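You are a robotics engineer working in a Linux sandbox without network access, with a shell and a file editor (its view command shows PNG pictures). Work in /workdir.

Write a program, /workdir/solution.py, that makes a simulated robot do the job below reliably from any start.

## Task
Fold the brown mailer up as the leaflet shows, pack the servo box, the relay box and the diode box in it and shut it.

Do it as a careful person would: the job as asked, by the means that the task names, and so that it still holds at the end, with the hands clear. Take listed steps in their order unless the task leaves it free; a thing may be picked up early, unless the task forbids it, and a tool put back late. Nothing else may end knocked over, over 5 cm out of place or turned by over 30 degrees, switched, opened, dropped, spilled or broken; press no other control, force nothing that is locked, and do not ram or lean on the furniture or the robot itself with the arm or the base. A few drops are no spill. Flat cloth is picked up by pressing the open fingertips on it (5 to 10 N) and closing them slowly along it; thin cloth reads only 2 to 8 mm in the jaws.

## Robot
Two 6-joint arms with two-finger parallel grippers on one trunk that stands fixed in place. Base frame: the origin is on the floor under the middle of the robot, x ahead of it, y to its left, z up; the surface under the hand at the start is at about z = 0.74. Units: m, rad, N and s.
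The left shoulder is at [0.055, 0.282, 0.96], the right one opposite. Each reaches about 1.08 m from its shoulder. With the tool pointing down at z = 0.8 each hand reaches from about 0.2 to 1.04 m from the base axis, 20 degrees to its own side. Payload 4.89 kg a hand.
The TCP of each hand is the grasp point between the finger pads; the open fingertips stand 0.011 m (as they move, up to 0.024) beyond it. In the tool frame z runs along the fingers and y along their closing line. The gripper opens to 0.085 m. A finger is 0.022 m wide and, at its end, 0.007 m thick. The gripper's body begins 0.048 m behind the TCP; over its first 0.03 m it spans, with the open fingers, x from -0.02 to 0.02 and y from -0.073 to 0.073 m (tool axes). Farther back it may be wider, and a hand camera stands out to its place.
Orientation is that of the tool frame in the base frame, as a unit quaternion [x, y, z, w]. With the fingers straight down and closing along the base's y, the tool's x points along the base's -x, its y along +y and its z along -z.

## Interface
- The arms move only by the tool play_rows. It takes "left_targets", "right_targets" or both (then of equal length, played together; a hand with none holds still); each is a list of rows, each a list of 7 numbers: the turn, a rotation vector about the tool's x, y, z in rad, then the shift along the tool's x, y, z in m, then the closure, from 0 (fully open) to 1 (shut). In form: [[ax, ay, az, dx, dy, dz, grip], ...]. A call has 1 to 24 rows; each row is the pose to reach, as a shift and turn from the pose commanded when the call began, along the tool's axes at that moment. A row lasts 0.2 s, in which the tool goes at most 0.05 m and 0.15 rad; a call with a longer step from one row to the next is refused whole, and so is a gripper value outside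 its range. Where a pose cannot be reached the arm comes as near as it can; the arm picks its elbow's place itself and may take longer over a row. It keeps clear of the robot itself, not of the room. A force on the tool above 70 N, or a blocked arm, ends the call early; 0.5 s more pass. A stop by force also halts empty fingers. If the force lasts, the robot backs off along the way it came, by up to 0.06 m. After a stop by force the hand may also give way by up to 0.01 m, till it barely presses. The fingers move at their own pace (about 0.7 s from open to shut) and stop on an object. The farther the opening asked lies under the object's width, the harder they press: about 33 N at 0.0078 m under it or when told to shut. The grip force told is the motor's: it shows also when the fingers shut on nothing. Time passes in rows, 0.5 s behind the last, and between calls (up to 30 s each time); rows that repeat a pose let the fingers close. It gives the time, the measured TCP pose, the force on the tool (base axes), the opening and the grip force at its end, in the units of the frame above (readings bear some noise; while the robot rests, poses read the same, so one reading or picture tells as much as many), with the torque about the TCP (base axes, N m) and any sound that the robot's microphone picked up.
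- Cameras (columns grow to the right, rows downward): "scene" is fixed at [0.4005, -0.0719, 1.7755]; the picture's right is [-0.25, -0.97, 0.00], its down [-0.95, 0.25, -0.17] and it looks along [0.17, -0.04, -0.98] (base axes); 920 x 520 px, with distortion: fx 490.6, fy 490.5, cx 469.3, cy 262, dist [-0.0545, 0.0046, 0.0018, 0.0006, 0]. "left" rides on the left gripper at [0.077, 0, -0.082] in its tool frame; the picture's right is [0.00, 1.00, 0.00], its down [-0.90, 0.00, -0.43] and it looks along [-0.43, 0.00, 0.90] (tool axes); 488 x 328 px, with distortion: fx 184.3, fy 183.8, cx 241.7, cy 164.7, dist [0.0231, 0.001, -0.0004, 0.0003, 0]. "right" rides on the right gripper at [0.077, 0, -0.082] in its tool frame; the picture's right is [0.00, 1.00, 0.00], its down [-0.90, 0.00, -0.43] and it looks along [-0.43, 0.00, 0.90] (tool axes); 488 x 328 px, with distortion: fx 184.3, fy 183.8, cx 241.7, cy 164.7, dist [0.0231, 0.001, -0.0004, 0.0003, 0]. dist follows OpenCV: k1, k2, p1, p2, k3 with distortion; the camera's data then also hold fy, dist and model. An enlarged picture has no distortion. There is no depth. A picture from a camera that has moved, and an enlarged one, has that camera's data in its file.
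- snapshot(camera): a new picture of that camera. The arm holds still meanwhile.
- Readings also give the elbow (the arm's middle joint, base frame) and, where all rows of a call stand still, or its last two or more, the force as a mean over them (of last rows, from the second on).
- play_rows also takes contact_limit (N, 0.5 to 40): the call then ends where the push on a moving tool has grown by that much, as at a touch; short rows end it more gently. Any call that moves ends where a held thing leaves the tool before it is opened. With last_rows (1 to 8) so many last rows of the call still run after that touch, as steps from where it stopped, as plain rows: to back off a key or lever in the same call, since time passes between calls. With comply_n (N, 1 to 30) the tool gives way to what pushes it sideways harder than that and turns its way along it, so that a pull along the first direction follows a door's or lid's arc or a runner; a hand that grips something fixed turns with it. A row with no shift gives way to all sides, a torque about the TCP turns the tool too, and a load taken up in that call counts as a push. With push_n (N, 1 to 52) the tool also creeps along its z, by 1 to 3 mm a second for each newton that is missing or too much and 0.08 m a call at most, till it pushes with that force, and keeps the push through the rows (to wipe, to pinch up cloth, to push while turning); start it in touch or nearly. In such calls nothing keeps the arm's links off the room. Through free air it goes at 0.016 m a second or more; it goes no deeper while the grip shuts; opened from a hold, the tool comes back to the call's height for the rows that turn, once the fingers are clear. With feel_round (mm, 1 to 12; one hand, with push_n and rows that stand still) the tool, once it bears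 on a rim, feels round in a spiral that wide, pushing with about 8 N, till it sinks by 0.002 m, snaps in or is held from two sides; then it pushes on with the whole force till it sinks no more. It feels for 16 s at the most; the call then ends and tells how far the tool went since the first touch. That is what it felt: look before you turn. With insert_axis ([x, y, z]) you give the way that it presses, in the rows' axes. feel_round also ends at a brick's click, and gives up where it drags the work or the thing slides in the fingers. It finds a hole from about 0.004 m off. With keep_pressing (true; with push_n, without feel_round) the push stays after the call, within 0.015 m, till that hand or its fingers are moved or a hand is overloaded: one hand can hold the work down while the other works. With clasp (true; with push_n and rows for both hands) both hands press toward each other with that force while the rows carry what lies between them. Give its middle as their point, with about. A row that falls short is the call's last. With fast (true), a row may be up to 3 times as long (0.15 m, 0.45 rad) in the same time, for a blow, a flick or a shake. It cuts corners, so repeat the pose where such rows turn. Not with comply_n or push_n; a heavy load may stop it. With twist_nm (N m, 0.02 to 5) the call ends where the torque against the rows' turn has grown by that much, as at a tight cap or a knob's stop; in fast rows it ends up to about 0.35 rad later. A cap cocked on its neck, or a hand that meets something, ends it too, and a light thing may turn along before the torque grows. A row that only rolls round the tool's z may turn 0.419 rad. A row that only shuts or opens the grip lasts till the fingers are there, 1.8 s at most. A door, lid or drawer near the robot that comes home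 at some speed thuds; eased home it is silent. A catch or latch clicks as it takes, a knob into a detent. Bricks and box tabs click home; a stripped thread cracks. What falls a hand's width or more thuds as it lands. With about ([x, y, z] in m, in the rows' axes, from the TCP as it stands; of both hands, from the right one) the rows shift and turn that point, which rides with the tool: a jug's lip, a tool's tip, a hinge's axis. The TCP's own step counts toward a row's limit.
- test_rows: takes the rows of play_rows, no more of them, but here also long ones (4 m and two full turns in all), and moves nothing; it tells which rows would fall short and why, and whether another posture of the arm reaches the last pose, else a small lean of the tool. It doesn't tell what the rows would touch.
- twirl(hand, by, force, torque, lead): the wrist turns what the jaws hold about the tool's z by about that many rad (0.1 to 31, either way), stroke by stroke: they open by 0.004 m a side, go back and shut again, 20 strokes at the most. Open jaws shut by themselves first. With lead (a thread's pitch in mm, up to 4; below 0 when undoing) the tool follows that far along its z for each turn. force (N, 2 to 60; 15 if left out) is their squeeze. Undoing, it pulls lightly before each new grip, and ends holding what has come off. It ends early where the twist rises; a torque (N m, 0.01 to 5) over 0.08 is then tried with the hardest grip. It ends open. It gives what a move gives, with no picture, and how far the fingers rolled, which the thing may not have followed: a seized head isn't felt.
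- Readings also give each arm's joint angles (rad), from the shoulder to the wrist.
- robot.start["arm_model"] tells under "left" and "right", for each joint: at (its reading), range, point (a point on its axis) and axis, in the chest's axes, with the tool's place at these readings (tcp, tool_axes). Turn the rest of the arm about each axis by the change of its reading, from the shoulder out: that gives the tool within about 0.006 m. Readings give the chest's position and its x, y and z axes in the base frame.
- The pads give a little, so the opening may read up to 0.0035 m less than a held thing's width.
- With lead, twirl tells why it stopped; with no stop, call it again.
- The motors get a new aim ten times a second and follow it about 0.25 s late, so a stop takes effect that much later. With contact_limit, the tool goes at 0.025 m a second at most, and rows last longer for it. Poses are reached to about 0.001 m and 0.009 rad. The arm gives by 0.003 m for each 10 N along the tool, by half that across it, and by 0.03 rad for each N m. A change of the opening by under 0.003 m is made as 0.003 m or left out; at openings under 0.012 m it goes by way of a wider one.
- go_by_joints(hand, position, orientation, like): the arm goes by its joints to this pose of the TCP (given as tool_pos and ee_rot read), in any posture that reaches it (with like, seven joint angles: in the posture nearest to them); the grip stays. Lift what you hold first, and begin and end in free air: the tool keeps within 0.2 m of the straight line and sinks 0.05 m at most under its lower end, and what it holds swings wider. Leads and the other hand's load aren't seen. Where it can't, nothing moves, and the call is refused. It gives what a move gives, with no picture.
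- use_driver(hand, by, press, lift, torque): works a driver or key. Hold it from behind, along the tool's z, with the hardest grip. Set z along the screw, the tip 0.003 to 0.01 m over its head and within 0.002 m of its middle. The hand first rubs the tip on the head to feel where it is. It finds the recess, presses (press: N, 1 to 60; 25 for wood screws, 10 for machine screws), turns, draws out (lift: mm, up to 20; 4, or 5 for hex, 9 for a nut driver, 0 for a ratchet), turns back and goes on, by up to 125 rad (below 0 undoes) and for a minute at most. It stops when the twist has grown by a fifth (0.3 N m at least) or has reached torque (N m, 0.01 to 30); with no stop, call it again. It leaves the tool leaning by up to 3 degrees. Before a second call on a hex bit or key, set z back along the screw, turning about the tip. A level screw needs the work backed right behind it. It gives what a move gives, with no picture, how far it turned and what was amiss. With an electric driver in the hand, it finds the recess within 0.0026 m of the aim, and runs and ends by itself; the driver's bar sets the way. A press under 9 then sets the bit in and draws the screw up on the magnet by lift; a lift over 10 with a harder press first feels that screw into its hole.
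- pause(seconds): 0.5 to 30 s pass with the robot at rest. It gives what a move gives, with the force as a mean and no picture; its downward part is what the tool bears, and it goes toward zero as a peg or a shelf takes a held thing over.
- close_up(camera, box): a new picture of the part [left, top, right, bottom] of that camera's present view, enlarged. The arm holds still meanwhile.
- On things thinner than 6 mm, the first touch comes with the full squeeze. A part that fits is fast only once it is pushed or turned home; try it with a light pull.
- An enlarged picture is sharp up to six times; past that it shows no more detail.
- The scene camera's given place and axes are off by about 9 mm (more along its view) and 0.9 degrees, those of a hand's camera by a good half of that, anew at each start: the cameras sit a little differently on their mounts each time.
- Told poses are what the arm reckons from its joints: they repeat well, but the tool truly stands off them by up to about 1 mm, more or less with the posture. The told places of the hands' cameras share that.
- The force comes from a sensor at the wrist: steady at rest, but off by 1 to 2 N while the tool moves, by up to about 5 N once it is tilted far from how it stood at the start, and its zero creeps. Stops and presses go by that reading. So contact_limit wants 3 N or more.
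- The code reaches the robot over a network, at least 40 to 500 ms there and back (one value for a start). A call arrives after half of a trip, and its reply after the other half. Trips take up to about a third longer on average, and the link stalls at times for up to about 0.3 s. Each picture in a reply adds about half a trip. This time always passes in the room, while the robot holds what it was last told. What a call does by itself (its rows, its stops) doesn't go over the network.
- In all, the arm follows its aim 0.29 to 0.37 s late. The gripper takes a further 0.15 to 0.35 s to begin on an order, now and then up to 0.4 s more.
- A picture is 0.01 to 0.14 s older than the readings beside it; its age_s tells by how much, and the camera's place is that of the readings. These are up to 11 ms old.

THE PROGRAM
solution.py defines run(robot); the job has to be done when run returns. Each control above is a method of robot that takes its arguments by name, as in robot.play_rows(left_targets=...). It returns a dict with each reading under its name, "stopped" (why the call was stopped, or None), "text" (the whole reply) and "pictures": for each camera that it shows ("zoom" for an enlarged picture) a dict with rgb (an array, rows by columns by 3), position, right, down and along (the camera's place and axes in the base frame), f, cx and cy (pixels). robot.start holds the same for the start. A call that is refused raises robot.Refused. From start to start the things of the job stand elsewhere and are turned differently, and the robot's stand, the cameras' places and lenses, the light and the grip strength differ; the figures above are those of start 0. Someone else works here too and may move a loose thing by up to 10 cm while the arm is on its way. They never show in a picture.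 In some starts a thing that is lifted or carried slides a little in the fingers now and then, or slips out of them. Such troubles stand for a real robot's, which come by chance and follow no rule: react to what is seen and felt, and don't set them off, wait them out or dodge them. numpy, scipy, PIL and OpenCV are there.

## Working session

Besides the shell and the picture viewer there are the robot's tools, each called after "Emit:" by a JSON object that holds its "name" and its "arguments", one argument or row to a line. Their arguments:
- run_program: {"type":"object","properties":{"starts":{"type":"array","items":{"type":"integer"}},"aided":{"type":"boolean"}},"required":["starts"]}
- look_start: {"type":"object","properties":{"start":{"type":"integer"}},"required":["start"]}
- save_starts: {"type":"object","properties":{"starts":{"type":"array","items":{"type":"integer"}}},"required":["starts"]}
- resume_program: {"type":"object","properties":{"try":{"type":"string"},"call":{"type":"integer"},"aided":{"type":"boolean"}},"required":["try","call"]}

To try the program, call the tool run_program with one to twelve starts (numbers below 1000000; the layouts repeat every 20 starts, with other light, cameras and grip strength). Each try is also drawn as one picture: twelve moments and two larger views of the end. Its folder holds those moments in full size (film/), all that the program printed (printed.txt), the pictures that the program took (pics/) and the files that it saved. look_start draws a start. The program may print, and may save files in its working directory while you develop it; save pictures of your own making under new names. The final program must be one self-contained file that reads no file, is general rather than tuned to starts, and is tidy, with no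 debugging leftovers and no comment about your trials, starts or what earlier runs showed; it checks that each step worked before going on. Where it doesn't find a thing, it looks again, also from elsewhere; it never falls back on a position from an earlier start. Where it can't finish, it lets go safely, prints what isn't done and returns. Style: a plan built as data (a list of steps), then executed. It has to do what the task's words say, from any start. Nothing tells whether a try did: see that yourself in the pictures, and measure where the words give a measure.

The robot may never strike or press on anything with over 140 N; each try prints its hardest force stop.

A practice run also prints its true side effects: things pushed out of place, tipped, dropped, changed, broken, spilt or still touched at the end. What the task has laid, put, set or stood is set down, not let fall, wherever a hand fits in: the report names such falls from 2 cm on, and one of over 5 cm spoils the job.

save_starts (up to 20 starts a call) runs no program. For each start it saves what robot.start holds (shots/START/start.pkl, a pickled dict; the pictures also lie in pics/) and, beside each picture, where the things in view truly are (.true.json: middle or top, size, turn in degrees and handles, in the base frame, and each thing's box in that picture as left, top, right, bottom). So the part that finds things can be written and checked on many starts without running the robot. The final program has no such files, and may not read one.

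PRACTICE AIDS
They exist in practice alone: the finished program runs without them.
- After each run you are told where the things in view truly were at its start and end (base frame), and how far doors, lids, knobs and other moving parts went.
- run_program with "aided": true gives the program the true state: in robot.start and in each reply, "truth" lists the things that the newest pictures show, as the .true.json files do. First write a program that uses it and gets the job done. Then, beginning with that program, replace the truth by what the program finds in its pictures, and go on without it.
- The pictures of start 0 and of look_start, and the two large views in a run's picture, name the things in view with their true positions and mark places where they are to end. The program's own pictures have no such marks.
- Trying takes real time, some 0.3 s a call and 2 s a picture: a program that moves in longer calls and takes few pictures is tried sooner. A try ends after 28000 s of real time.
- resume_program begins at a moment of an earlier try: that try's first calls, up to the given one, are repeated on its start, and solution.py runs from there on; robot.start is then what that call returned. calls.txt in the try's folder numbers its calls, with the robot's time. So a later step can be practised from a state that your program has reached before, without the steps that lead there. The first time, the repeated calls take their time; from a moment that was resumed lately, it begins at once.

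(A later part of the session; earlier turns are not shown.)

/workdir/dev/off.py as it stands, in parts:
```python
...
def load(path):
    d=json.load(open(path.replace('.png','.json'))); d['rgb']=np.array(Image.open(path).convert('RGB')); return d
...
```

Emit:
{"name": "resume_program", "arguments": {
  "try": "031_start16",
  "call": 241,
  "aided": true
}}

```text
start 16: the program ran to its end; ended at 463 s after 57 calls; force stops 0; side effects: none; picture: runs/033_start16/film.png
truly, at the start (base frame, m): brown mailer middle [0.403, -0.027, 0.741], turned -130.0 degrees; servo box middle [0.584, 0.199, 0.75], turned -93.0 degrees; brown mailer inside top [0.406, -0.029, 0.743], turned -130.0 degrees; relay box middle [0.402, -0.273, 0.75], turned 152.0 degrees; diode box middle [0.574, -0.308, 0.75], turned 114.0 degrees; brown mailer left inner wall middle [0.519, 0.114, 0.741], turned to 0.0 degrees (shut 90.0, open 0.0); brown mailer left wall top middle [0.498, 0.089, 0.741], turned to 0.0 degrees (shut 90.0, open 0.0); brown mailer left outer wall middle [0.478, 0.064, 0.741], turned to -0.0 degrees (shut 90.0, open 0.0); brown mailer left back ear middle [0.535, 0.005, 0.741], turned to 0.0 degrees (shut 90.0, open 0.0); brown mailer left front ear middle [0.409, 0.109, 0.741], turned to -0.0 degrees (shut 90.0, open 0.0); brown mailer right lid wing middle [0.468, -0.207, 0.741], turned to 0.0 degrees (shut 90.0, open 0.0); brown mailer left lid wing middle [0.593, -0.056, 0.741], turned to 0.0 degrees (shut 90.0, open 0.0); brown mailer tuck flap middle [0.59, -0.181, 0.741], turned to -0.0 degrees (shut 90.0, open 0.0); brown mailer back wall middle [0.467, -0.079, 0.741], turned to -0.0 degrees (shut 90.0, open 0.0); brown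 mailer lid middle [0.53, -0.131, 0.741], turned to -0.0 degrees (shut 90.0, open 0.0); mailer leaflet middle [0.839, -0.036, 0.873], turned -69.0 degrees
truly, at the end (base frame, m): brown mailer middle [0.456, 0.005, 0.741], turned -85.0 degrees; servo box middle [0.428, -0.579, 0.75], turned -90.0 degrees; relay box middle [0.429, -0.38, 0.75], turned 90.0 degrees; brown mailer right wall top middle [0.463, -0.08, 0.8], turned to 80.4 degrees (shut 90.0, open 0.0); brown mailer right lid wing middle [0.463, -0.071, 0.777], turned to 94.2 degrees (shut 90.0, open 0.0); brown mailer lid middle [0.457, 0.005, 0.799], turned to 90.5 degrees (shut 90.0, open 0.0); brown mailer right inner wall middle [0.463, -0.077, 0.772], turned to 98.8 degrees (shut 90.0, open 0.0); brown mailer right outer wall middle [0.463, -0.084, 0.771], turned to 89.6 degrees (shut 90.0, open 0.0); brown mailer tuck flap middle [0.405, 0.0, 0.772], turned to 89.0 degrees (shut 90.0, open 0.0); brown mailer front wall middle [0.402, 0.0, 0.77], turned to 89.6 degrees (shut 90.0, open 0.0); brown mailer left wall top middle [0.448, 0.089, 0.8], turned to 80.1 degrees (shut 90.0, open 0.0); brown mailer left lid wing middle [0.45, 0.08, 0.777], turned to 92.7 degrees (shut 90.0, open 0.0); brown mailer left inner wall middle [0.449, 0.086, 0.772], turned to 99.1 degrees (shut 90.0, open 0.0); brown mailer left outer wall middle [0.448, 0.093, 0.771], turned to 89.6 degrees (shut 90.0, open 0.0); brown mailer back wall middle [0.509, 0.009, 0.771], turned to 90.5 degrees (shut 90.0, open 0.0); mailer leaflet middle [0.861, -0.034, 0.873], turned -73.0 degrees
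truly, parts that move: brown mailer left inner wall turns from 90 (shut) to 0 (open) degrees: 0 at the start, 0 to 99.3 on the way, 99.1 at the end; brown mailer left wall top turns from 90 (shut) to 0 (open) degrees: 0 at the start, 0 to 80.1 on the way, 80.1 at the end; brown mailer left outer wall turns from 90 (shut) to 0 (open) degrees: -0 at the start, -0 to 90.4 on the way, 89.6 at the end; brown mailer left back ear turns from 90 (shut) to 0 (open) degrees: 0 at the start, 0 to 0 on the way, 0 at the end; brown mailer left front ear turns from 90 (shut) to 0 (open) degrees: -0 at the start, -0 to 90 on the way, 89.5 at the end; brown mailer right lid wing turns from 90 (shut) to 0 (open) degrees: 0 at the start, 0 to 172 on the way, 94.2 at the end; brown mailer left lid wing turns from 90 (shut) to 0 (open) degrees: 0 at the start, -0.3 to 172 on the way, 92.7 at the end; brown mailer tuck flap turns from 90 (shut) to 0 (open) degrees: -0 at the start, -0 to 107.7 on the way, 89 at the end
th [ 3.4 -1.7 29. ] w 13.2
LOOK  33 435.3 left BW=89 FW=90 LIW=99 LLW=156 LWT=80 LID=-25 RIW=99 RLW=94 ROW=90 RWT=80 TF=52  [455.3   0.9] -84.8 1
   squeeze 34 437.0 tip [-59.8  81.1 122. ] F [ 0.9  1.  -1.5] oth [ 3.1 -1.6 28.7] w 6.0
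LOOK  35 437.0 left BW=89 FW=90 LLW=172 LWT=80 LID=-23 RFE=90 RIW=99 RLW=94 ROW=90 RWT=80 TF=52 fw~88 [455.7   0.9] -84.6 1
LOOK wing 37 441.0 left BW=89 FW=90 LIW=99 LLW=93 LOW=90 LWT=80 LID=-22 RIW=99 RLW=94 ROW=90 RWT=80 TF=52  [456.    1.4] -84.9 0
LOOK wing 38 441.0 right BW=89 FW=90 LFE=90 LIW=99 LLW=93 LWT=80 LID=-22 RIW=99 RLW=94 ROW=90 RWT=80 TF=52 fw~88 [456.1   1.4] -85.0 0
   15 41 447.4 tip [-10.4  -9.1 159.5] F [-0.6  1.2 -0.4] oth [ 3.3 -1.3 28.3] w 85.2
LOOK  42 447.4 right BW=91 FW=90 LIW=99 LLW=93 LOW=90 LWT=80 LID=12 RIW=99 RLW=94 ROW=90 RWT=80 TF=52  [456.    1.8] -84.9 0
   55 43 449.9 tip [ -9.9 -61.1 124.7] F [-0.8  1.7  1.7] oth [ 3.3 -0.8 28.2] w 85.2
LOOK  44 449.9 right BW=91 FW=90 LIW=99 LLW=93 LOW=90 LWT=80 LID=52 RIW=99 RLW=94 ROW=90 RWT=80 TF=52  [456.    1.8] -84.9 0
LOOK  46 451.9 right BW=91 FW=90 LIW=99 LLW=93 LOW=90 LWT=80 LID=52 RIW=99 RLW=94 ROW=90 RWT=80 TF=52  [456.   2.] -84.8 0
   cage 47 454.4 tip [ -9.9 -23.5  99.8] F [ 0.2 -3.   4.1] oth [ 6.2 -0.9 29. ] w 33.2
LOOK  48 454.4 right BW=90 FW=90 LIW=99 LLW=93 LOW=90 LWT=80 LID=55 RIW=99 RLW=94 ROW=90 RWT=80 TF=108  [456.   2.] -84.8 0
   in 49 456.8 tip [ -9.9 -30.1  75.9] F [ 1.9 -0.2  3.6] oth [ 5.7 -0.5 28.1] w 38.4
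LOOK  50 456.8 right BW=90 FW=90 LIW=99 LLW=93 LOW=90 LWT=80 LID=71 RIW=99 RLW=94 ROW=90 RWT=80 TF=103  [456.   2.] -84.8 0
   home 51 459.9 tip [-10.1 -54.7  59.2] F [0.3 0.9 2.8] oth [ 5.6 -0.7 28.5] w 71.2
LOOK  52 459.9 right BW=90 FW=90 LIW=99 LLW=93 LOW=90 LWT=80 LID=90 RIW=99 RLW=94 ROW=90 RWT=80 TF=89  [456.   2.] -84.8 0
LOOK shut 54 461.1 right BW=90 FW=90 LIW=99 LLW=93 LOW=90 LWT=80 LID=90 RIW=99 RLW=94 ROW=90 RWT=80 TF=89  [456.   2.] -84.8 0
LOOK shut 55 461.1 left BW=90 FW=90 LIW=99 LLW=93 LOW=90 LWT=80 LID=90 RIW=99 RLW=94 ROW=90 RWT=80 TF=89  [456.   2.] -84.8 0
   note 56 ['stopped in row 2 (right hand): the held thing left the tool; the commanded pose is now the measured one']
   STOP 56 stopped in row 2 (right hand): the held thing left the tool; the commanded pose is now the measured one
   SHORT 56 right [ -1.5   1.2 -16.9] [0.204, 0.143, 0.0, 2.246, 2.45, 1.141, -1.442]
LOOK end 57 462.4 right BW=90 FW=90 LIW=99 LLW=93 LOW=90 LWT=80 LID=90 RIW=99 RLW=94 ROW=90 RWT=80 TF=89  [455.8   4.6] -85.1 0
```

```bash
cd /workdir; head -32 runs/033_start16/printed.txt | cut -c1-170
```

```text
   pinch 3 376.9 tip [107.2  79.9 116.4] F [0.1 3.7 2.2] oth [-2.4 -2.1 29.6] w 2.8
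   turned 4 382.1 tip [ 67.3  54.6 128.2] F [3.2 0.3 1.6] oth [-2.8 -1.9 28.9] w 2.8
LOOK  5 382.1 right FW=90 LIW=99 LOW=90 LWT=80 LID=-24 RIW=99 RLW=110 ROW=90 RWT=80 TF=52  [453.2   0.9] -85.1 0
LOOK  8 390.1 right BW=90 FW=90 LIW=99 LOW=90 LWT=80 LID=-24 RIW=99 RLW=56 ROW=90 RWT=80 TF=52  [453.6   0.8] -85.1 0
   90 9 393.1 tip [ 86.5  75.1 124. ] F [1.2 2.  0. ] oth [-2.5 -1.3 28.2] w 44.0
LOOK  10 393.1 right BW=90 FW=90 LFE=90 LIW=99 LOW=90 LWT=80 LID=-23 RIW=99 RLW=88 RWT=80 TF=52 fw~89 [453.9   0.8] -85.0 0
   160 11 396.4 tip [ 59.9  79.  121.9] F [1.5 2.2 0.4] oth [-1.8 -1.3 28. ] w 14.8
LOOK  12 396.4 right BW=90 FW=90 LIW=99 LOW=90 LWT=80 LID=-25 RIW=99 RLW=154 RWT=80 TF=52  [454.    1.1] -84.8 0
   squeeze 13 398.8 tip [ 59.8  80.8 121.2] F [0.4 2.7 0.5] oth [-0.4 -0.6 28.7] w 6.4
LOOK  14 398.8 right BW=90 FW=90 LIW=99 LOW=90 LWT=80 LID=-24 RIW=99 RLW=172 RWT=80 TF=52  [453.9   0.8] -85.0 0
LOOK wing 16 402.8 right BW=90 FW=90 LIW=99 LOW=90 LWT=80 LID=-23 RIW=99 RLW=94 RWT=80 TF=52  [453.9   0.8] -85.0 0
LOOK wing 17 402.8 left BW=90 FW=90 LIW=99 LOW=90 LWT=80 LID=-23 RIW=99 RLW=94 RWT=80 TF=52  [453.9   0.8] -85.0 0
   hold 20 409.0 tip [ 92.2 -16.6  57.8] F [ 1.1 -3.1 30. ] oth [-0.  -0.1 29.2] w 46.0
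   drift 21 left [ -2.4  -2.4 -12.1]
   pinch 24 416.4 tip [-107.4   80.3  116. ] F [ 1.7 -0.2 -1.5] oth [ 1.5 -2.6 30. ] w 2.8
   turned 25 421.5 tip [-66.9  53.8 127.7] F [ 2.6 -0.1  0.2] oth [ 1.6 -2.3 29.1] w 3.2
LOOK  26 421.5 left BW=89 FW=90 LIW=99 LLW=109 LOW=90 LWT=80 LID=-24 RIW=99 RLW=94 ROW=90 RWT=80 TF=52  [454.4   1. ] -84.5 0
LOOK  29 428.7 left BW=89 FW=90 LIW=99 LLW=55 LOW=90 LWT=80 LID=-24 RIW=99 RLW=94 ROW=90 RWT=80 TF=52  [454.8   1. ] -84.5 0
   90 30 431.8 tip [-86.5  75.3 124.1] F [ 0.3  1.5 -1.5] oth [ 3.1 -2.2 29.2] w 44.4
LOOK  31 431.8 left BW=89 FW=90 LIW=99 LLW=87 LWT=80 LID=-22 RFE=90 RIW=99 RLW=94 ROW=90 RWT=80 TF=52 fw~90 [455.    0.9] -84.8 1
   160 32 435.3 tip [-59.6  79.6 122.4] F [ 0.7  0.1 -1.9] oth [ 3.4 -1.7 29. ] w 13.2
LOOK  33 435.3 left BW=89 FW=90 LIW=99 LLW=156 LWT=80 LID=-25 RIW=99 RLW=94 ROW=90 RWT=80 TF=52  [455.3   0.9] -84.8 1
   squeeze 34 437.0 tip [-59.8  81.1 122. ] F [ 0.9  1.  -1.5] oth [ 3.1 -1.6 28.7] w 6.0
LOOK  35 437.0 left BW=89 FW=90 LLW=172 LWT=80 LID=-23 RFE=90 RIW=99 RLW=94 ROW=90 RWT=80 TF=52 fw~88 [455.7   0.9] -84.6 1
LOOK wing 37 441.0 left BW=89 FW=90 LIW=99 LLW=93 LOW=90 LWT=80 LID=-22 RIW=99 RLW=94 ROW=90 RWT=80 TF=52  [456.    1.4] -84.9 0
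LOOK wing 38 441.0 right BW=89 FW=90 LFE=90 LIW=99 LLW=93 LWT=80 LID=-22 RIW=99 RLW=94 ROW=90 RWT=80 TF=52 fw~88 [456.1   1.4] -85.0 0
   15 41 447.4 tip [-10.4  -9.1 159.5] F [-0.6  1.2 -0.4] oth [ 3.3 -1.3 28.3] w 85.2
LOOK  42 447.4 right BW=91 FW=90 LIW=99 LLW=93 LOW=90 LWT=80 LID=12 RIW=99 RLW=94 ROW=90 RWT=80 TF=52  [456.    1.8] -84.9 0
   55 43 449.9 tip [ -9.9 -61.1 124.7] F [-0.8  1.7  1.7] oth [ 3.3 -0.8 28.2] w 85.2
LOOK  44 449.9 right BW=91 FW=90 LIW=99 LLW=93 LOW=90 LWT=80 LID=52 RIW=99 RLW=94 ROW=90 RWT=80 TF=52  [456.    1.8] -84.9 0
LOOK  46 451.9 right BW=91 FW=90 LIW=99 LLW=93 LOW=90 LWT=80 LID=52 RIW=99 RLW=94 ROW=90 RWT=80 TF=52  [456.   2.] -84.8 0
   cage 47 454.4 tip [ -9.9 -23.5  99.8] F [ 0.2 -3.   4.1] oth [ 6.2 -0.9 29. ] w 33.2
```

View /workdir/runs/033_start16/film.png

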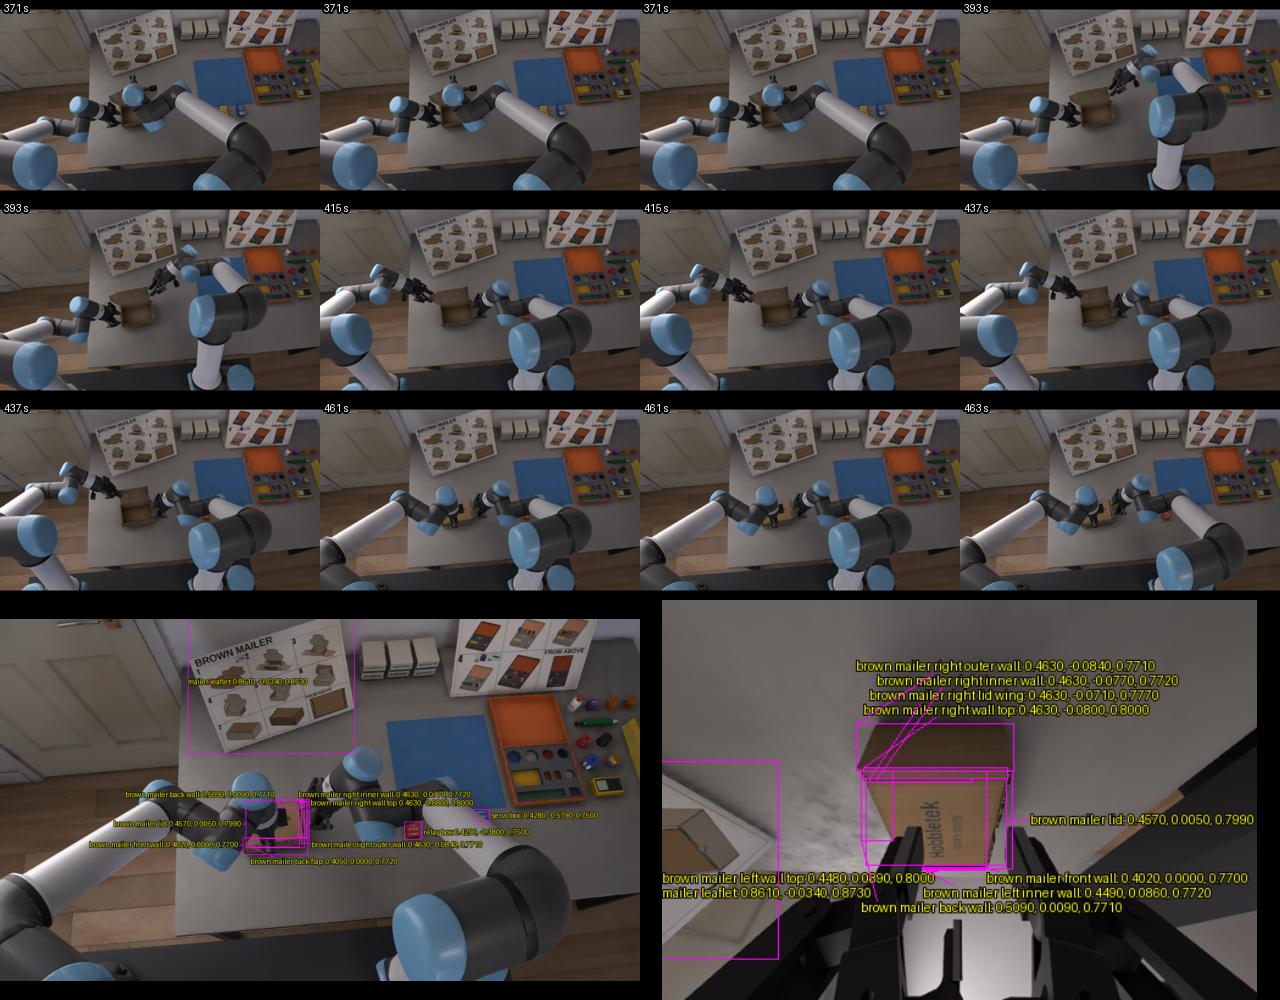

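```bash
cd /workdir; python3 - <<'EOF'
import json,pickle,numpy as np,glob
for s in range(20):
    T={t['name']:t for t in (lambda d: d.get('things',d) if isinstance(d,dict) else d)(json.load(open(glob.glob(f'shots/{s}/pics/*scene.true.json')[0])))}
    st=pickle.load(open(f'shots/{s}/start.pkl','rb'))
    m=T.get('brown mailer',{}); p=st['pictures']['scene']
    print(s,m.get('centre'),m.get('size'),m.get('yaw'),[ (k[:3],T[k]['centre'][:2],T[k]['size'] if s<2 else '') for k in ('servo box','relay box','diode box') if k in T],np.round(p['position'],2),round(p['f']),np.round(st['chest position'],3))
print(st.keys()); print({k:v for k,v in p.items() if k!='rgb'})
EOF
```

```text
0 [0.5, 0.003, 0.741] [0.176, 0.108, 0.003] 60.0 [('ser', [0.686, 0.195], [0.036, 0.062, 0.021]), ('rel', [0.629, -0.172], [0.036, 0.062, 0.021]), ('dio', [0.833, -0.203], [0.036, 0.062, 0.021])] [ 0.4  -0.07  1.78] 491 [-0.    0.    0.96]
1 [0.609, -0.021, 0.741] [0.176, 0.108, 0.003] -17.0 [('ser', [0.488, 0.227], [0.036, 0.062, 0.021]), ('rel', [0.565, -0.199], [0.036, 0.062, 0.021]), ('dio', [0.77, -0.225], [0.036, 0.062, 0.021])] [ 0.36 -0.1   1.78] 607 [-0.    0.    0.96]
2 [0.519, -0.056, 0.741] [0.176, 0.108, 0.003] -68.0 [('ser', [0.644, 0.207], ''), ('rel', [0.381, -0.24], ''), ('dio', [0.72, -0.198], '')] [ 0.44 -0.12  1.76] 542 [-0.    0.    0.96]
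3 [0.519, -0.023, 0.741] [0.176, 0.108, 0.003] -105.0 [('ser', [0.54, 0.261], ''), ('rel', [0.566, -0.235], ''), ('dio', [0.762, -0.288], '')] [ 0.32 -0.02  1.76] 522 [-0.   -0.    0.96]
4 [0.562, -0.049, 0.741] [0.176, 0.108, 0.003] 23.0 [('ser', [0.677, 0.185], ''), ('rel', [0.778, -0.175], ''), ('dio', [0.825, -0.001], '')] [ 0.45 -0.16  1.68] 508 [0.   0.   0.96]
5 [0.454, -0.036, 0.741] [0.176, 0.108, 0.003] -72.0 [('ser', [0.531, 0.243], ''), ('rel', [0.56, -0.257], ''), ('dio', [0.744, -0.198], '')] [ 0.29 -0.14  1.75] 547 [-0.   -0.    0.96]
6 [0.598, 0.17, 0.741] [0.176, 0.108, 0.003] -141.0 [('ser', [0.465, 0.38], ''), ('rel', [0.44, -0.116], ''), ('dio', [0.558, -0.082], '')] [0.42 0.05 1.75] 531 [0.   0.   0.96]
7 [0.487, 0.014, 0.741] [0.176, 0.108, 0.003] -74.0 [('ser', [0.512, 0.26], ''), ('rel', [0.389, -0.207], ''), ('dio', [0.574, -0.245], '')] [0.39 0.09 1.74] 434 [-0.    0.    0.96]
8 [0.562, 0.087, 0.741] [0.176, 0.108, 0.003] -88.0 [('ser', [0.386, 0.163], ''), ('rel', [0.753, -0.094], ''), ('dio', [0.476, -0.172], '')] [0.45 0.12 1.76] 482 [ 0.   -0.    0.96]
9 [0.611, 0.083, 0.741] [0.176, 0.108, 0.003] 158.0 [('ser', [0.578, 0.288], ''), ('rel', [0.796, -0.201], ''), ('dio', [0.353, -0.112], '')] [0.29 0.06 1.8 ] 448 [-0.    0.    0.96]
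10 [0.644, 0.045, 0.741] [0.176, 0.108, 0.003] -81.0 [('ser', [0.437, 0.158], ''), ('rel', [0.591, -0.189], ''), ('dio', [0.858, -0.139], '')] [ 0.42 -0.01  1.78] 470 [-0.    0.    0.96]
11 [0.632, 0.024, 0.741] [0.176, 0.108, 0.003] -101.0 [('ser', [0.496, 0.204], ''), ('rel', [0.52, -0.228], ''), ('dio', [0.819, -0.196], '')] [ 0.31 -0.02  1.72] 494 [0.   0.   0.96]
12 [0.661, -0.079, 0.741] [0.176, 0.108, 0.003] 45.0 [('ser', [0.858, 0.205], ''), ('rel', [0.579, -0.308], ''), ('dio', [0.87, -0.124], '')] [ 0.51 -0.09  1.73] 526 [0.   0.   0.96]
13 [0.629, -0.019, 0.741] [0.176, 0.108, 0.003] 64.0 [('ser', [0.608, 0.172], ''), ('rel', [0.642, -0.252], ''), ('dio', [0.747, -0.285], '')] [ 0.49 -0.06  1.74] 511 [0.   0.   0.96]
14 [0.578, -0.123, 0.741] [0.176, 0.108, 0.003] 17.0 [('ser', [0.767, 0.105], ''), ('rel', [0.53, -0.31], ''), ('dio', [0.785, -0.28], '')] [ 0.47 -0.17  1.75] 537 [-0.    0.    0.96]
15 [0.525, 0.1, 0.741] [0.176, 0.108, 0.003] -150.0 [('ser', [0.587, 0.298], ''), ('rel', [0.511, -0.24], ''), ('dio', [0.711, -0.204], '')] [0.38 0.03 1.7 ] 576 [0.   0.   0.96]
16 [0.403, -0.027, 0.741] [0.176, 0.108, 0.003] -130.0 [('ser', [0.584, 0.199], ''), ('rel', [0.402, -0.273], ''), ('dio', [0.574, -0.308], '')] [ 0.06 -0.09  1.99] 669 [-0.   -0.    0.96]
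17 [0.791, 0.049, 0.741] [0.176, 0.108, 0.003] 115.0 [('ser', [0.564, 0.207], ''), ('rel', [0.651, -0.286], ''), ('dio', [0.75, -0.349], '')] [0.58 0.23 1.75] 537 [0.   0.   0.96]
18 [0.464, -0.025, 0.741] [0.176, 0.108, 0.003] 48.0 [('ser', [0.501, 0.22], ''), ('rel', [0.645, -0.159], ''), ('dio', [0.646, -0.267], '')] [ 0.36 -0.09  1.74] 577 [ 0.   -0.    0.96]
19 [0.603, -0.008, 0.741] [0.176, 0.108, 0.003] -56.0 [('ser', [0.465, 0.24], ''), ('rel', [0.533, -0.202], ''), ('dio', [0.838, -0.121], '')] [0.44 0.06 1.75] 446 [0.   0.   0.96]
dict_keys(['stopped', 'text', 't', 'left_tool_pos', 'left_ee_rot', 'left_ft_force', 'left_ft_torque', 'left_gripper_width', 'left_finger_force', 'left_joint angles', 'left_elbow', 'right_tool_pos', 'right_ee_rot', 'right_ft_force', 'right_ft_torque', 'right_gripper_width', 'right_finger_force', 'right_joint angles', 'right_elbow', 'chest position', 'chest axes', 'pictures', 'arm_model'])
{'position': array([0.4391, 0.0623, 1.7527]), 'right': array([-0.1699, -0.9855,  0.    ]), 'down': array([-0.9794,  0.1688, -0.1108]), 'along': array([ 0.1092, -0.0188, -0.9938]), 'f': 445.9, 'cx': 469.3, 'cy': 262.0, 'fy': 445.8, 'dist': array([-0.0545,  0.0046,  0.0018,  0.0006,  0.    ]), 'model': 'radial', 'age_s': 0.11}
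```

View /workdir/v/layouts.png

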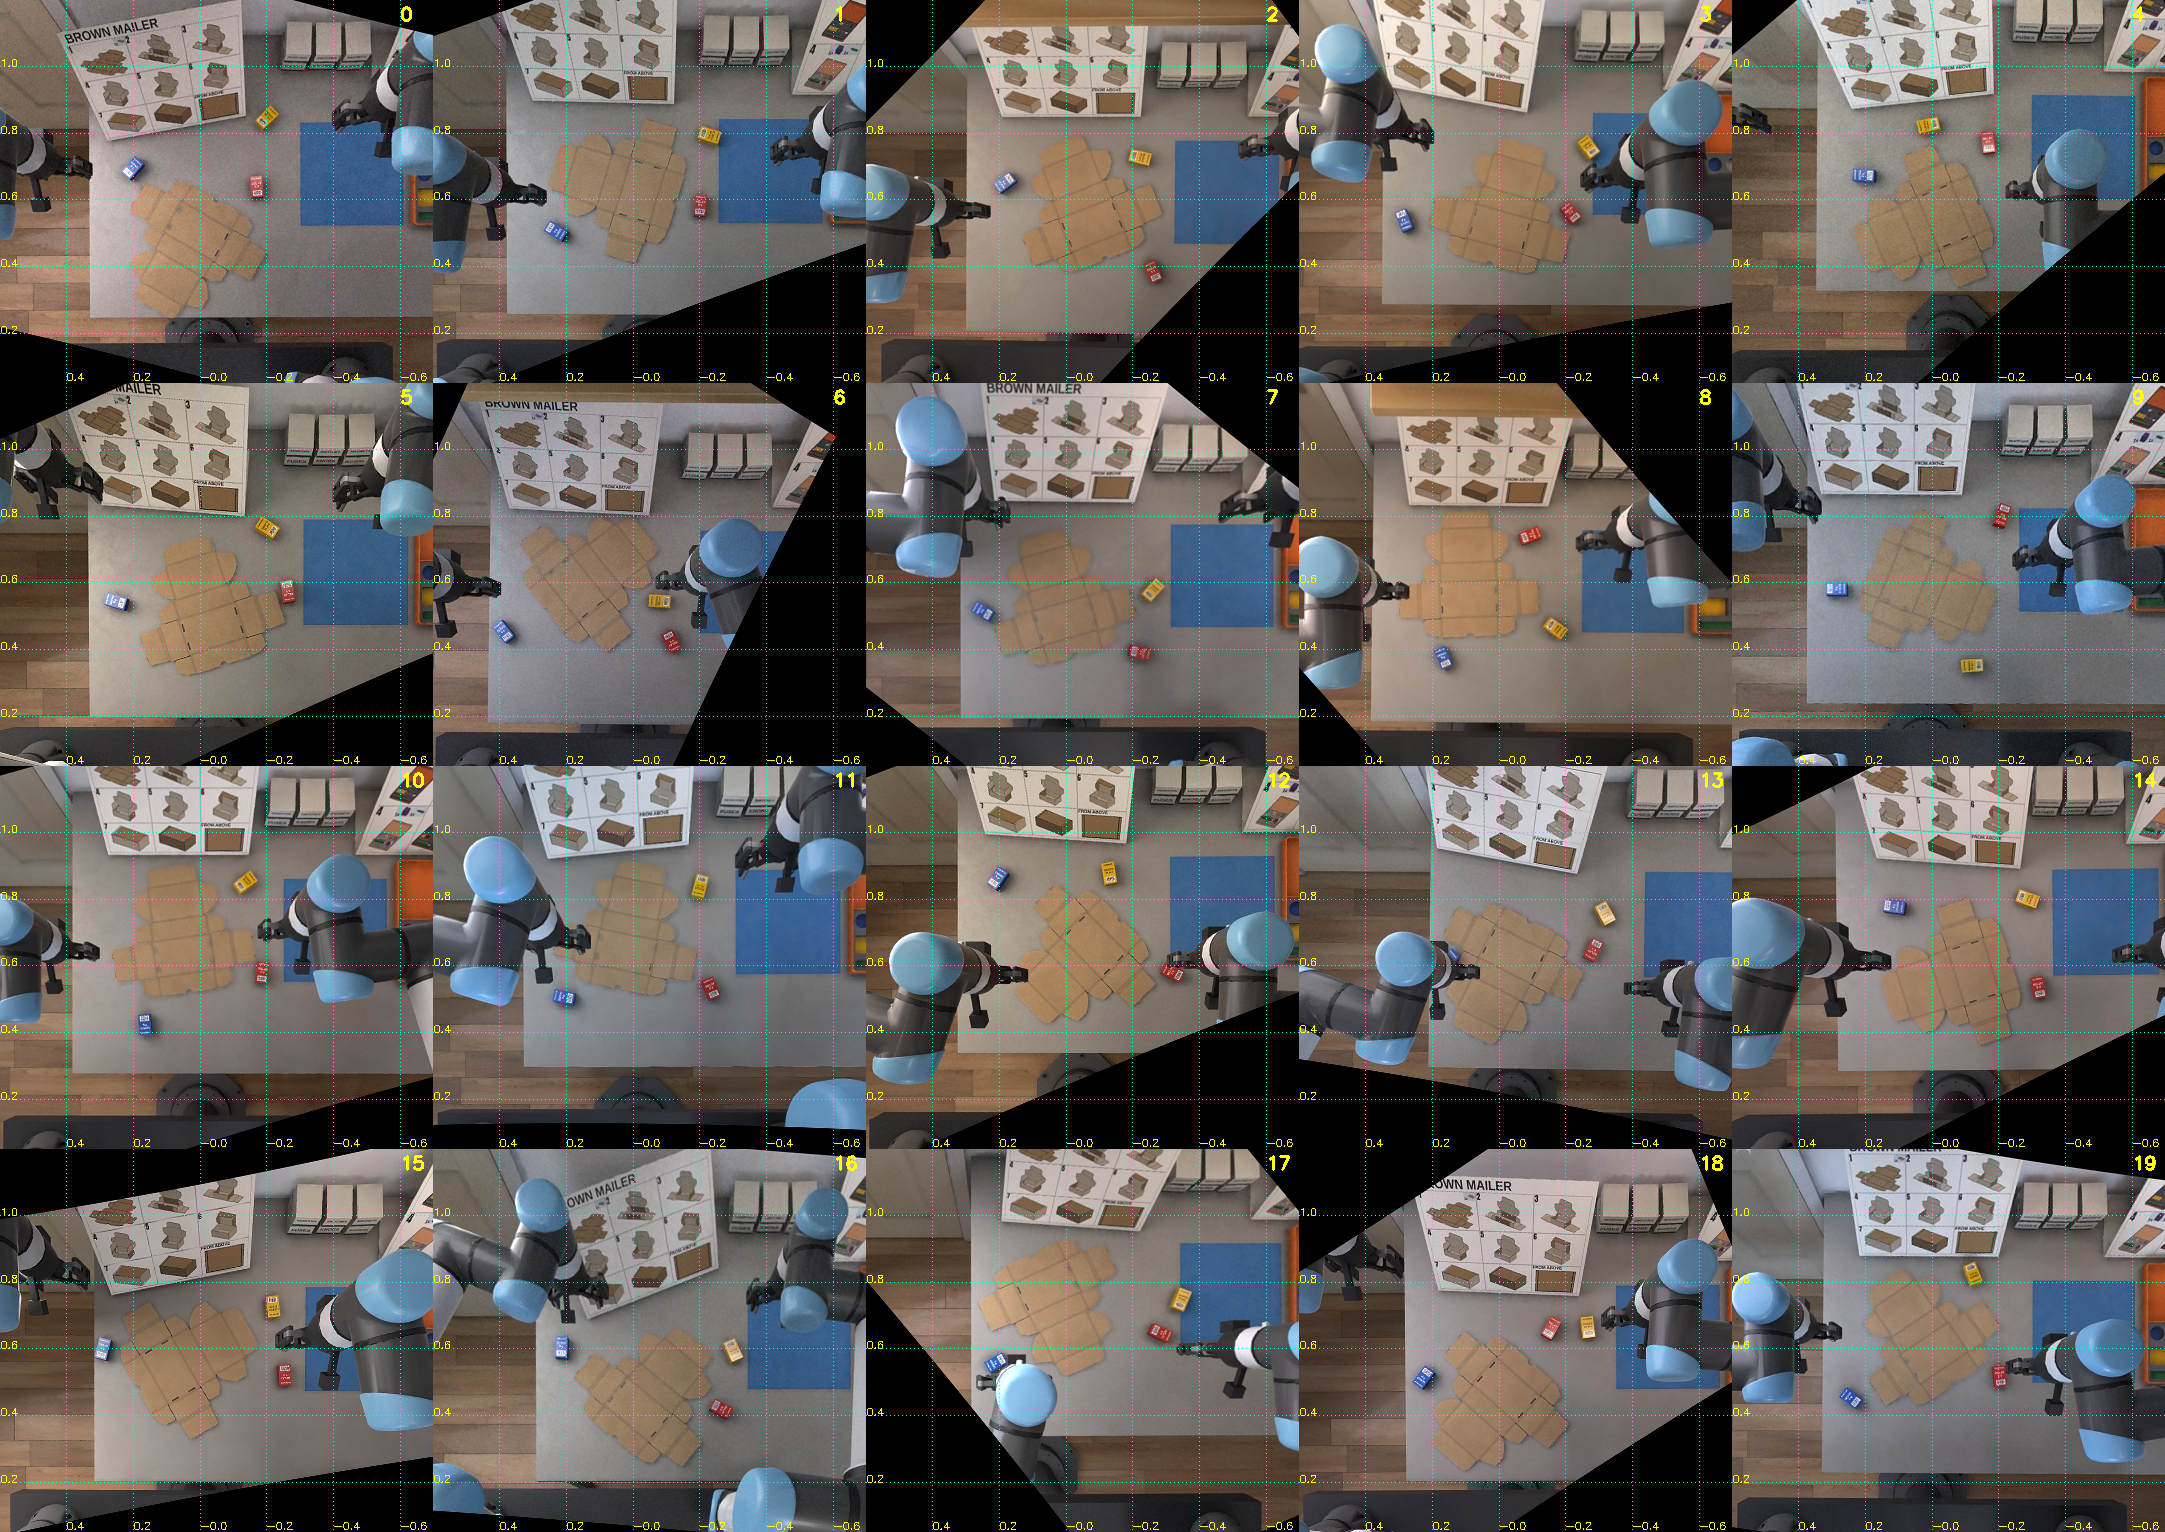

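```bash
cd /workdir; ls runs/004_start3/pics runs/005_start3/pics runs/002_start13/pics runs/003_start8/pics| grep png | tr '\n' ' '; ls v; cat runs/005_start3/pics/$(ls runs/005_start3/pics | grep json | tail -1); cat dev/geo.py; python3 - <<'EOF'
import json,glob
d=json.load(open(glob.glob('/workdir/shots/3/pics/*scene.true.json')[0])); d=d.get('things',d) if isinstance(d,dict) else d
for t in d[:7]: print(t)
EOF
```

```text
000_left.png 000_right.png 000_scene.png 001_zoom.png 002_zoom.png 003_zoom.png 004_zoom.png 005_zoom.png 006_zoom.png 000_left.png 000_right.png 000_scene.png 003_right.png 004_zoom.png 007_right.png 008_zoom.png 011_right.png 012_zoom.png 000_left.png 000_right.png 000_scene.png 029_left.png 030_right.png 031_scene.png 000_left.png 000_right.png 000_scene.png 005_left.png 006_zoom.png 009_left.png 011_zoom.png 014_left.png 015_zoom.png 016_zoom.png 021_left.png 022_zoom.png 023_zoom.png a.png
b.png
layouts.png
leaf.png
m.png
m0.png
m12.png
m16.png
m4.png
m8.png
mall.png
{"position": [0.4994, 0.2299, 1.0419], "right": [-1.0, -0.0005, 0.0019], "down": [-0.0019, -0.0003, -1.0], "along": [0.0005, -1.0, 0.0003], "f": 1115.3, "cx": 248.2, "cy": 22.5, "age_s": 0.028}import sys,glob
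for f in ('lib','model'): exec(open(f'/workdir/dev/{f}.py').read())
from scipy.spatial import cKDTree
def sample(poly,st=3):
    p=np.array(poly,np.float32); lo,hi=p.min(0),p.max(0)
    g=np.stack(np.meshgrid(np.arange(lo[0],hi[0]+.1,st),np.arange(lo[1],hi[1]+.1,st)),-1).reshape(-1,2)
    g=[q for q in g if cv2.pointPolygonTest(p,tuple(map(float,q)),False)>=0]
    for a,b in zip(p,np.roll(p,-1,0)): g+=list(np.linspace(a,b,int(np.linalg.norm(b-a)/st)+2))
    return np.c_[np.array(g),np.full(len(g),1.4)]
SAMP={n:sample(v[3]) for n,v in PANELS.items()}
def card(ang): 
    return {n:SAMP[n]@place(n,ang)[0].T+place(n,ang)[1] for n in PANELS}
def hp(w,st=4):
    t=tipz(w); h=w/2; parts={}
    def box(n,x0,x1,y0,y1,z0,z1):
        g=np.meshgrid(*[np.linspace(a,b,max(2,int(abs(b-a)/st)+1)) for a,b in ((x0,x1),(y0,y1),(z0,z1))]); parts.setdefault(n,[]).append(np.stack(g,-1).reshape(-1,3))
    for s in (1,-1):
        box('pad',-11,11,s*h,s*(h+7),t-37,t)
        for d in range(6,45,4): box('stem',-7-d*.14,7+d*.14,s*(h+6),s*(h+13+.42*(d-6)),t-d,t-d)
        box('knuckle',-14,14,s*(h+1),s*(h+31),t-58,t-44)
        for f in np.linspace(0,1,9):
            y=(h+31)*(1-f)+f*(64+w*.1); z=(t-51)*(1-f)+f*(-66-w*.26); box('link',-16,16,s*(y-12),s*y,z-5,z+5)
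            y=(h+7)*(1-f)+f*13; z=(t-44)*(1-f)+f*(-78); box('inner',-19,19,s*(y-6),s*(y+6),z-3,z+3)
    box('body',-20,20,-17,17,-60,-48); box('body',-30,30,-43,43,-110,-66); box('block',-56,-31,-17,17,-140,-82); box('cam',62,100,-17,17,-115,-80)
    for z in range(-290,-100,6):
        a=np.linspace(0,2*np.pi,48); r=40 if z>-170 else 48; parts.setdefault('wrist',[]).append(np.c_[r*np.cos(a),r*np.sin(a),np.full(48,z)])
    return {k:np.vstack(v) for k,v in parts.items()}
def world(q): return {k:q[0]+v@q[1].T for k,v in hp(q[2]).items()}
def report(q,ang,oth=None,lim=14,tag=''):
    H=world(q); C=card(ang); out=[]
    if oth is not None: C['HAND']=np.vstack(list(world(oth).values()))
    for n,c in C.items():
        T=cKDTree(c); best=sorted((T.query(v,distance_upper_bound=60)[0].min()-1.4,k) for k,v in H.items())
        b=[f'{k}:{d:.0f}' for d,k in best if d<lim and k!='stem'][:3]
        if b: out.append(n+'['+' '.join(b)+']')
    lo=min((v[:,2].min(),k) for k,v in H.items() if k not in('pad','stem'))
    if lo[0]<25: out.append(f'table[{lo[1]}:{lo[0]:.0f}]')
    print(tag,' '.join(out))
START=pickle.load(open('/workdir/shots/16/start.pkl','rb'))
class Arm:
    def __init__(s,start,h):
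        m=start['arm_model'][h]; s.q0=np.array(m['at']); s.rng=np.array(m['range']); s.P=np.array(m['point'])+A(*start['chest position']); s.W=np.array(m['axis'],float)
        s.tcp=np.array(m['tcp'])+A(*start['chest position']); s.R=np.array(m['tool_axes']).T
        u,_,v=np.linalg.svd(s.R); s.R=u@v; s.idx=[0,1,3,4,5,6]
    def fk(s,q):
        R=np.eye(3); t=np.zeros(3); pts=[]; axs=[]
        for i in s.idx:
            w=s.W[i]/np.linalg.norm(s.W[i]); pts.append(R@s.P[i]+t); axs.append(R@w)
            Ri=cv2.Rodrigues(w*(q[i]-s.q0[i]))[0]; t=t+R@(s.P[i]-Ri@s.P[i]); R=R@Ri
        return R@s.tcp+t,R@s.R,np.array(pts),np.array(axs)
    def ik(s,p,R,q=None):
        q=np.array(s.q0 if q is None else q,float)
        for _ in range(100):
            p1,R1,pts,axs=s.fk(q); e=np.r_[p-p1,0.3*cv2.Rodrigues(R@R1.T)[0].ravel()]
            if np.linalg.norm(e)<2e-4: return q,True
            J=np.r_[np.cross(axs,p1-pts).T,0.3*axs.T]; dq=J.T@np.linalg.solve(J@J.T+1e-4*np.eye(6),e)
            q[s.idx]+=dq*min(1,0.2/np.abs(dq).max()); q=np.clip(q,s.rng[:,0],s.rng[:,1])
        return q,False
ARMS={h:Arm(START,h) for h in HANDS}
def joints(h,qs,c=(430,0),show=True):
    M=rz(-90); q=None; out=[]
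    for p,R,w in qs:
        q,ok=ARMS[h].ik((A(*c,740)+M@p)/1000,M@R,q); pts=ARMS[h].fk(q)[2]; out.append(q)
        if show: print('   ',ok,np.degrees(q[[0,1,3,4,5,6]]).round(0),'w1',pts[3].round(2),'w2',pts[4].round(2),'w3',pts[5].round(2))
    return out
_H={}
def margin(q,T,oth=None):
    if q[2] not in _H:
        H=hp(q[2],6); far=np.vstack([v for k,v in H.items() if k not in('pad','stem')]); d=tipz(q[2])-far[:,2]
        _H[q[2]]=(far,np.interp(d,[40,130,300],[1,1.4,3]))
    far,wt=_H[q[2]]; P=q[0]+far@q[1].T
    m=min(((T.query(P,distance_upper_bound=100)[0]-1.4)/wt).min(),(P[:,2]/wt).min()*.8)
    if oth is not None: m=min(m,(oth.query(P,distance_upper_bound=100)[0]/wt).min())
    return m
def tree(ang): return cKDTree(np.vstack(list(card(ang).values())))
def htree(q): return cKDTree(np.vstack(list(world(q).values())))
{'name': 'brown mailer', 'centre': [0.519, -0.023, 0.741], 'size': [0.176, 0.108, 0.003], 'yaw': -105.0, 'tilt': 0, 'foot_top_z': [0.74, 0.743], 'box': [427, 286, 531, 375]}
{'name': 'servo box', 'centre': [0.54, 0.261, 0.75], 'size': [0.036, 0.062, 0.021], 'yaw': 112.0, 'tilt': 0, 'foot_top_z': [0.74, 0.761], 'box': [332, 273, 354, 307]}
{'name': 'brown mailer inside', 'top': [0.523, -0.024, 0.743], 'size': [0.132, 0.081], 'yaw': -105.0}
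{'name': 'relay box', 'centre': [0.566, -0.235, 0.75], 'size': [0.036, 0.062, 0.021], 'yaw': -51.0, 'tilt': 0, 'foot_top_z': [0.74, 0.761], 'box': [573, 308, 607, 346]}
{'name': 'diode box', 'centre': [0.762, -0.288, 0.752], 'size': [0.036, 0.062, 0.021], 'yaw': -53.0, 'tilt': 2, 'foot_top_z': [0.74, 0.764], 'box': [610, 224, 643, 259]}
{'name': 'brown mailer left inner wall', 'centre': [0.566, 0.152, 0.741], 'handles': [[0.572, 0.172, 0.741]], 'moves': 'turns', 'axis': [0.97, -0.26, 0.0], 'pivot': [0.559, 0.125, 0.741], 'now': 0.0, 'shut_open': [90.0, 0.0], 'box': [376, 264, 423, 318]}
{'name': 'brown mailer left wall top', 'centre': [0.558, 0.122, 0.741], 'moves': 'turns', 'axis': [0.97, -0.26, 0.0], 'pivot': [0.557, 0.118, 0.741], 'now': 0.0, 'shut_open': [90.0, 0.0], 'box': [399, 274, 426, 319]}
```

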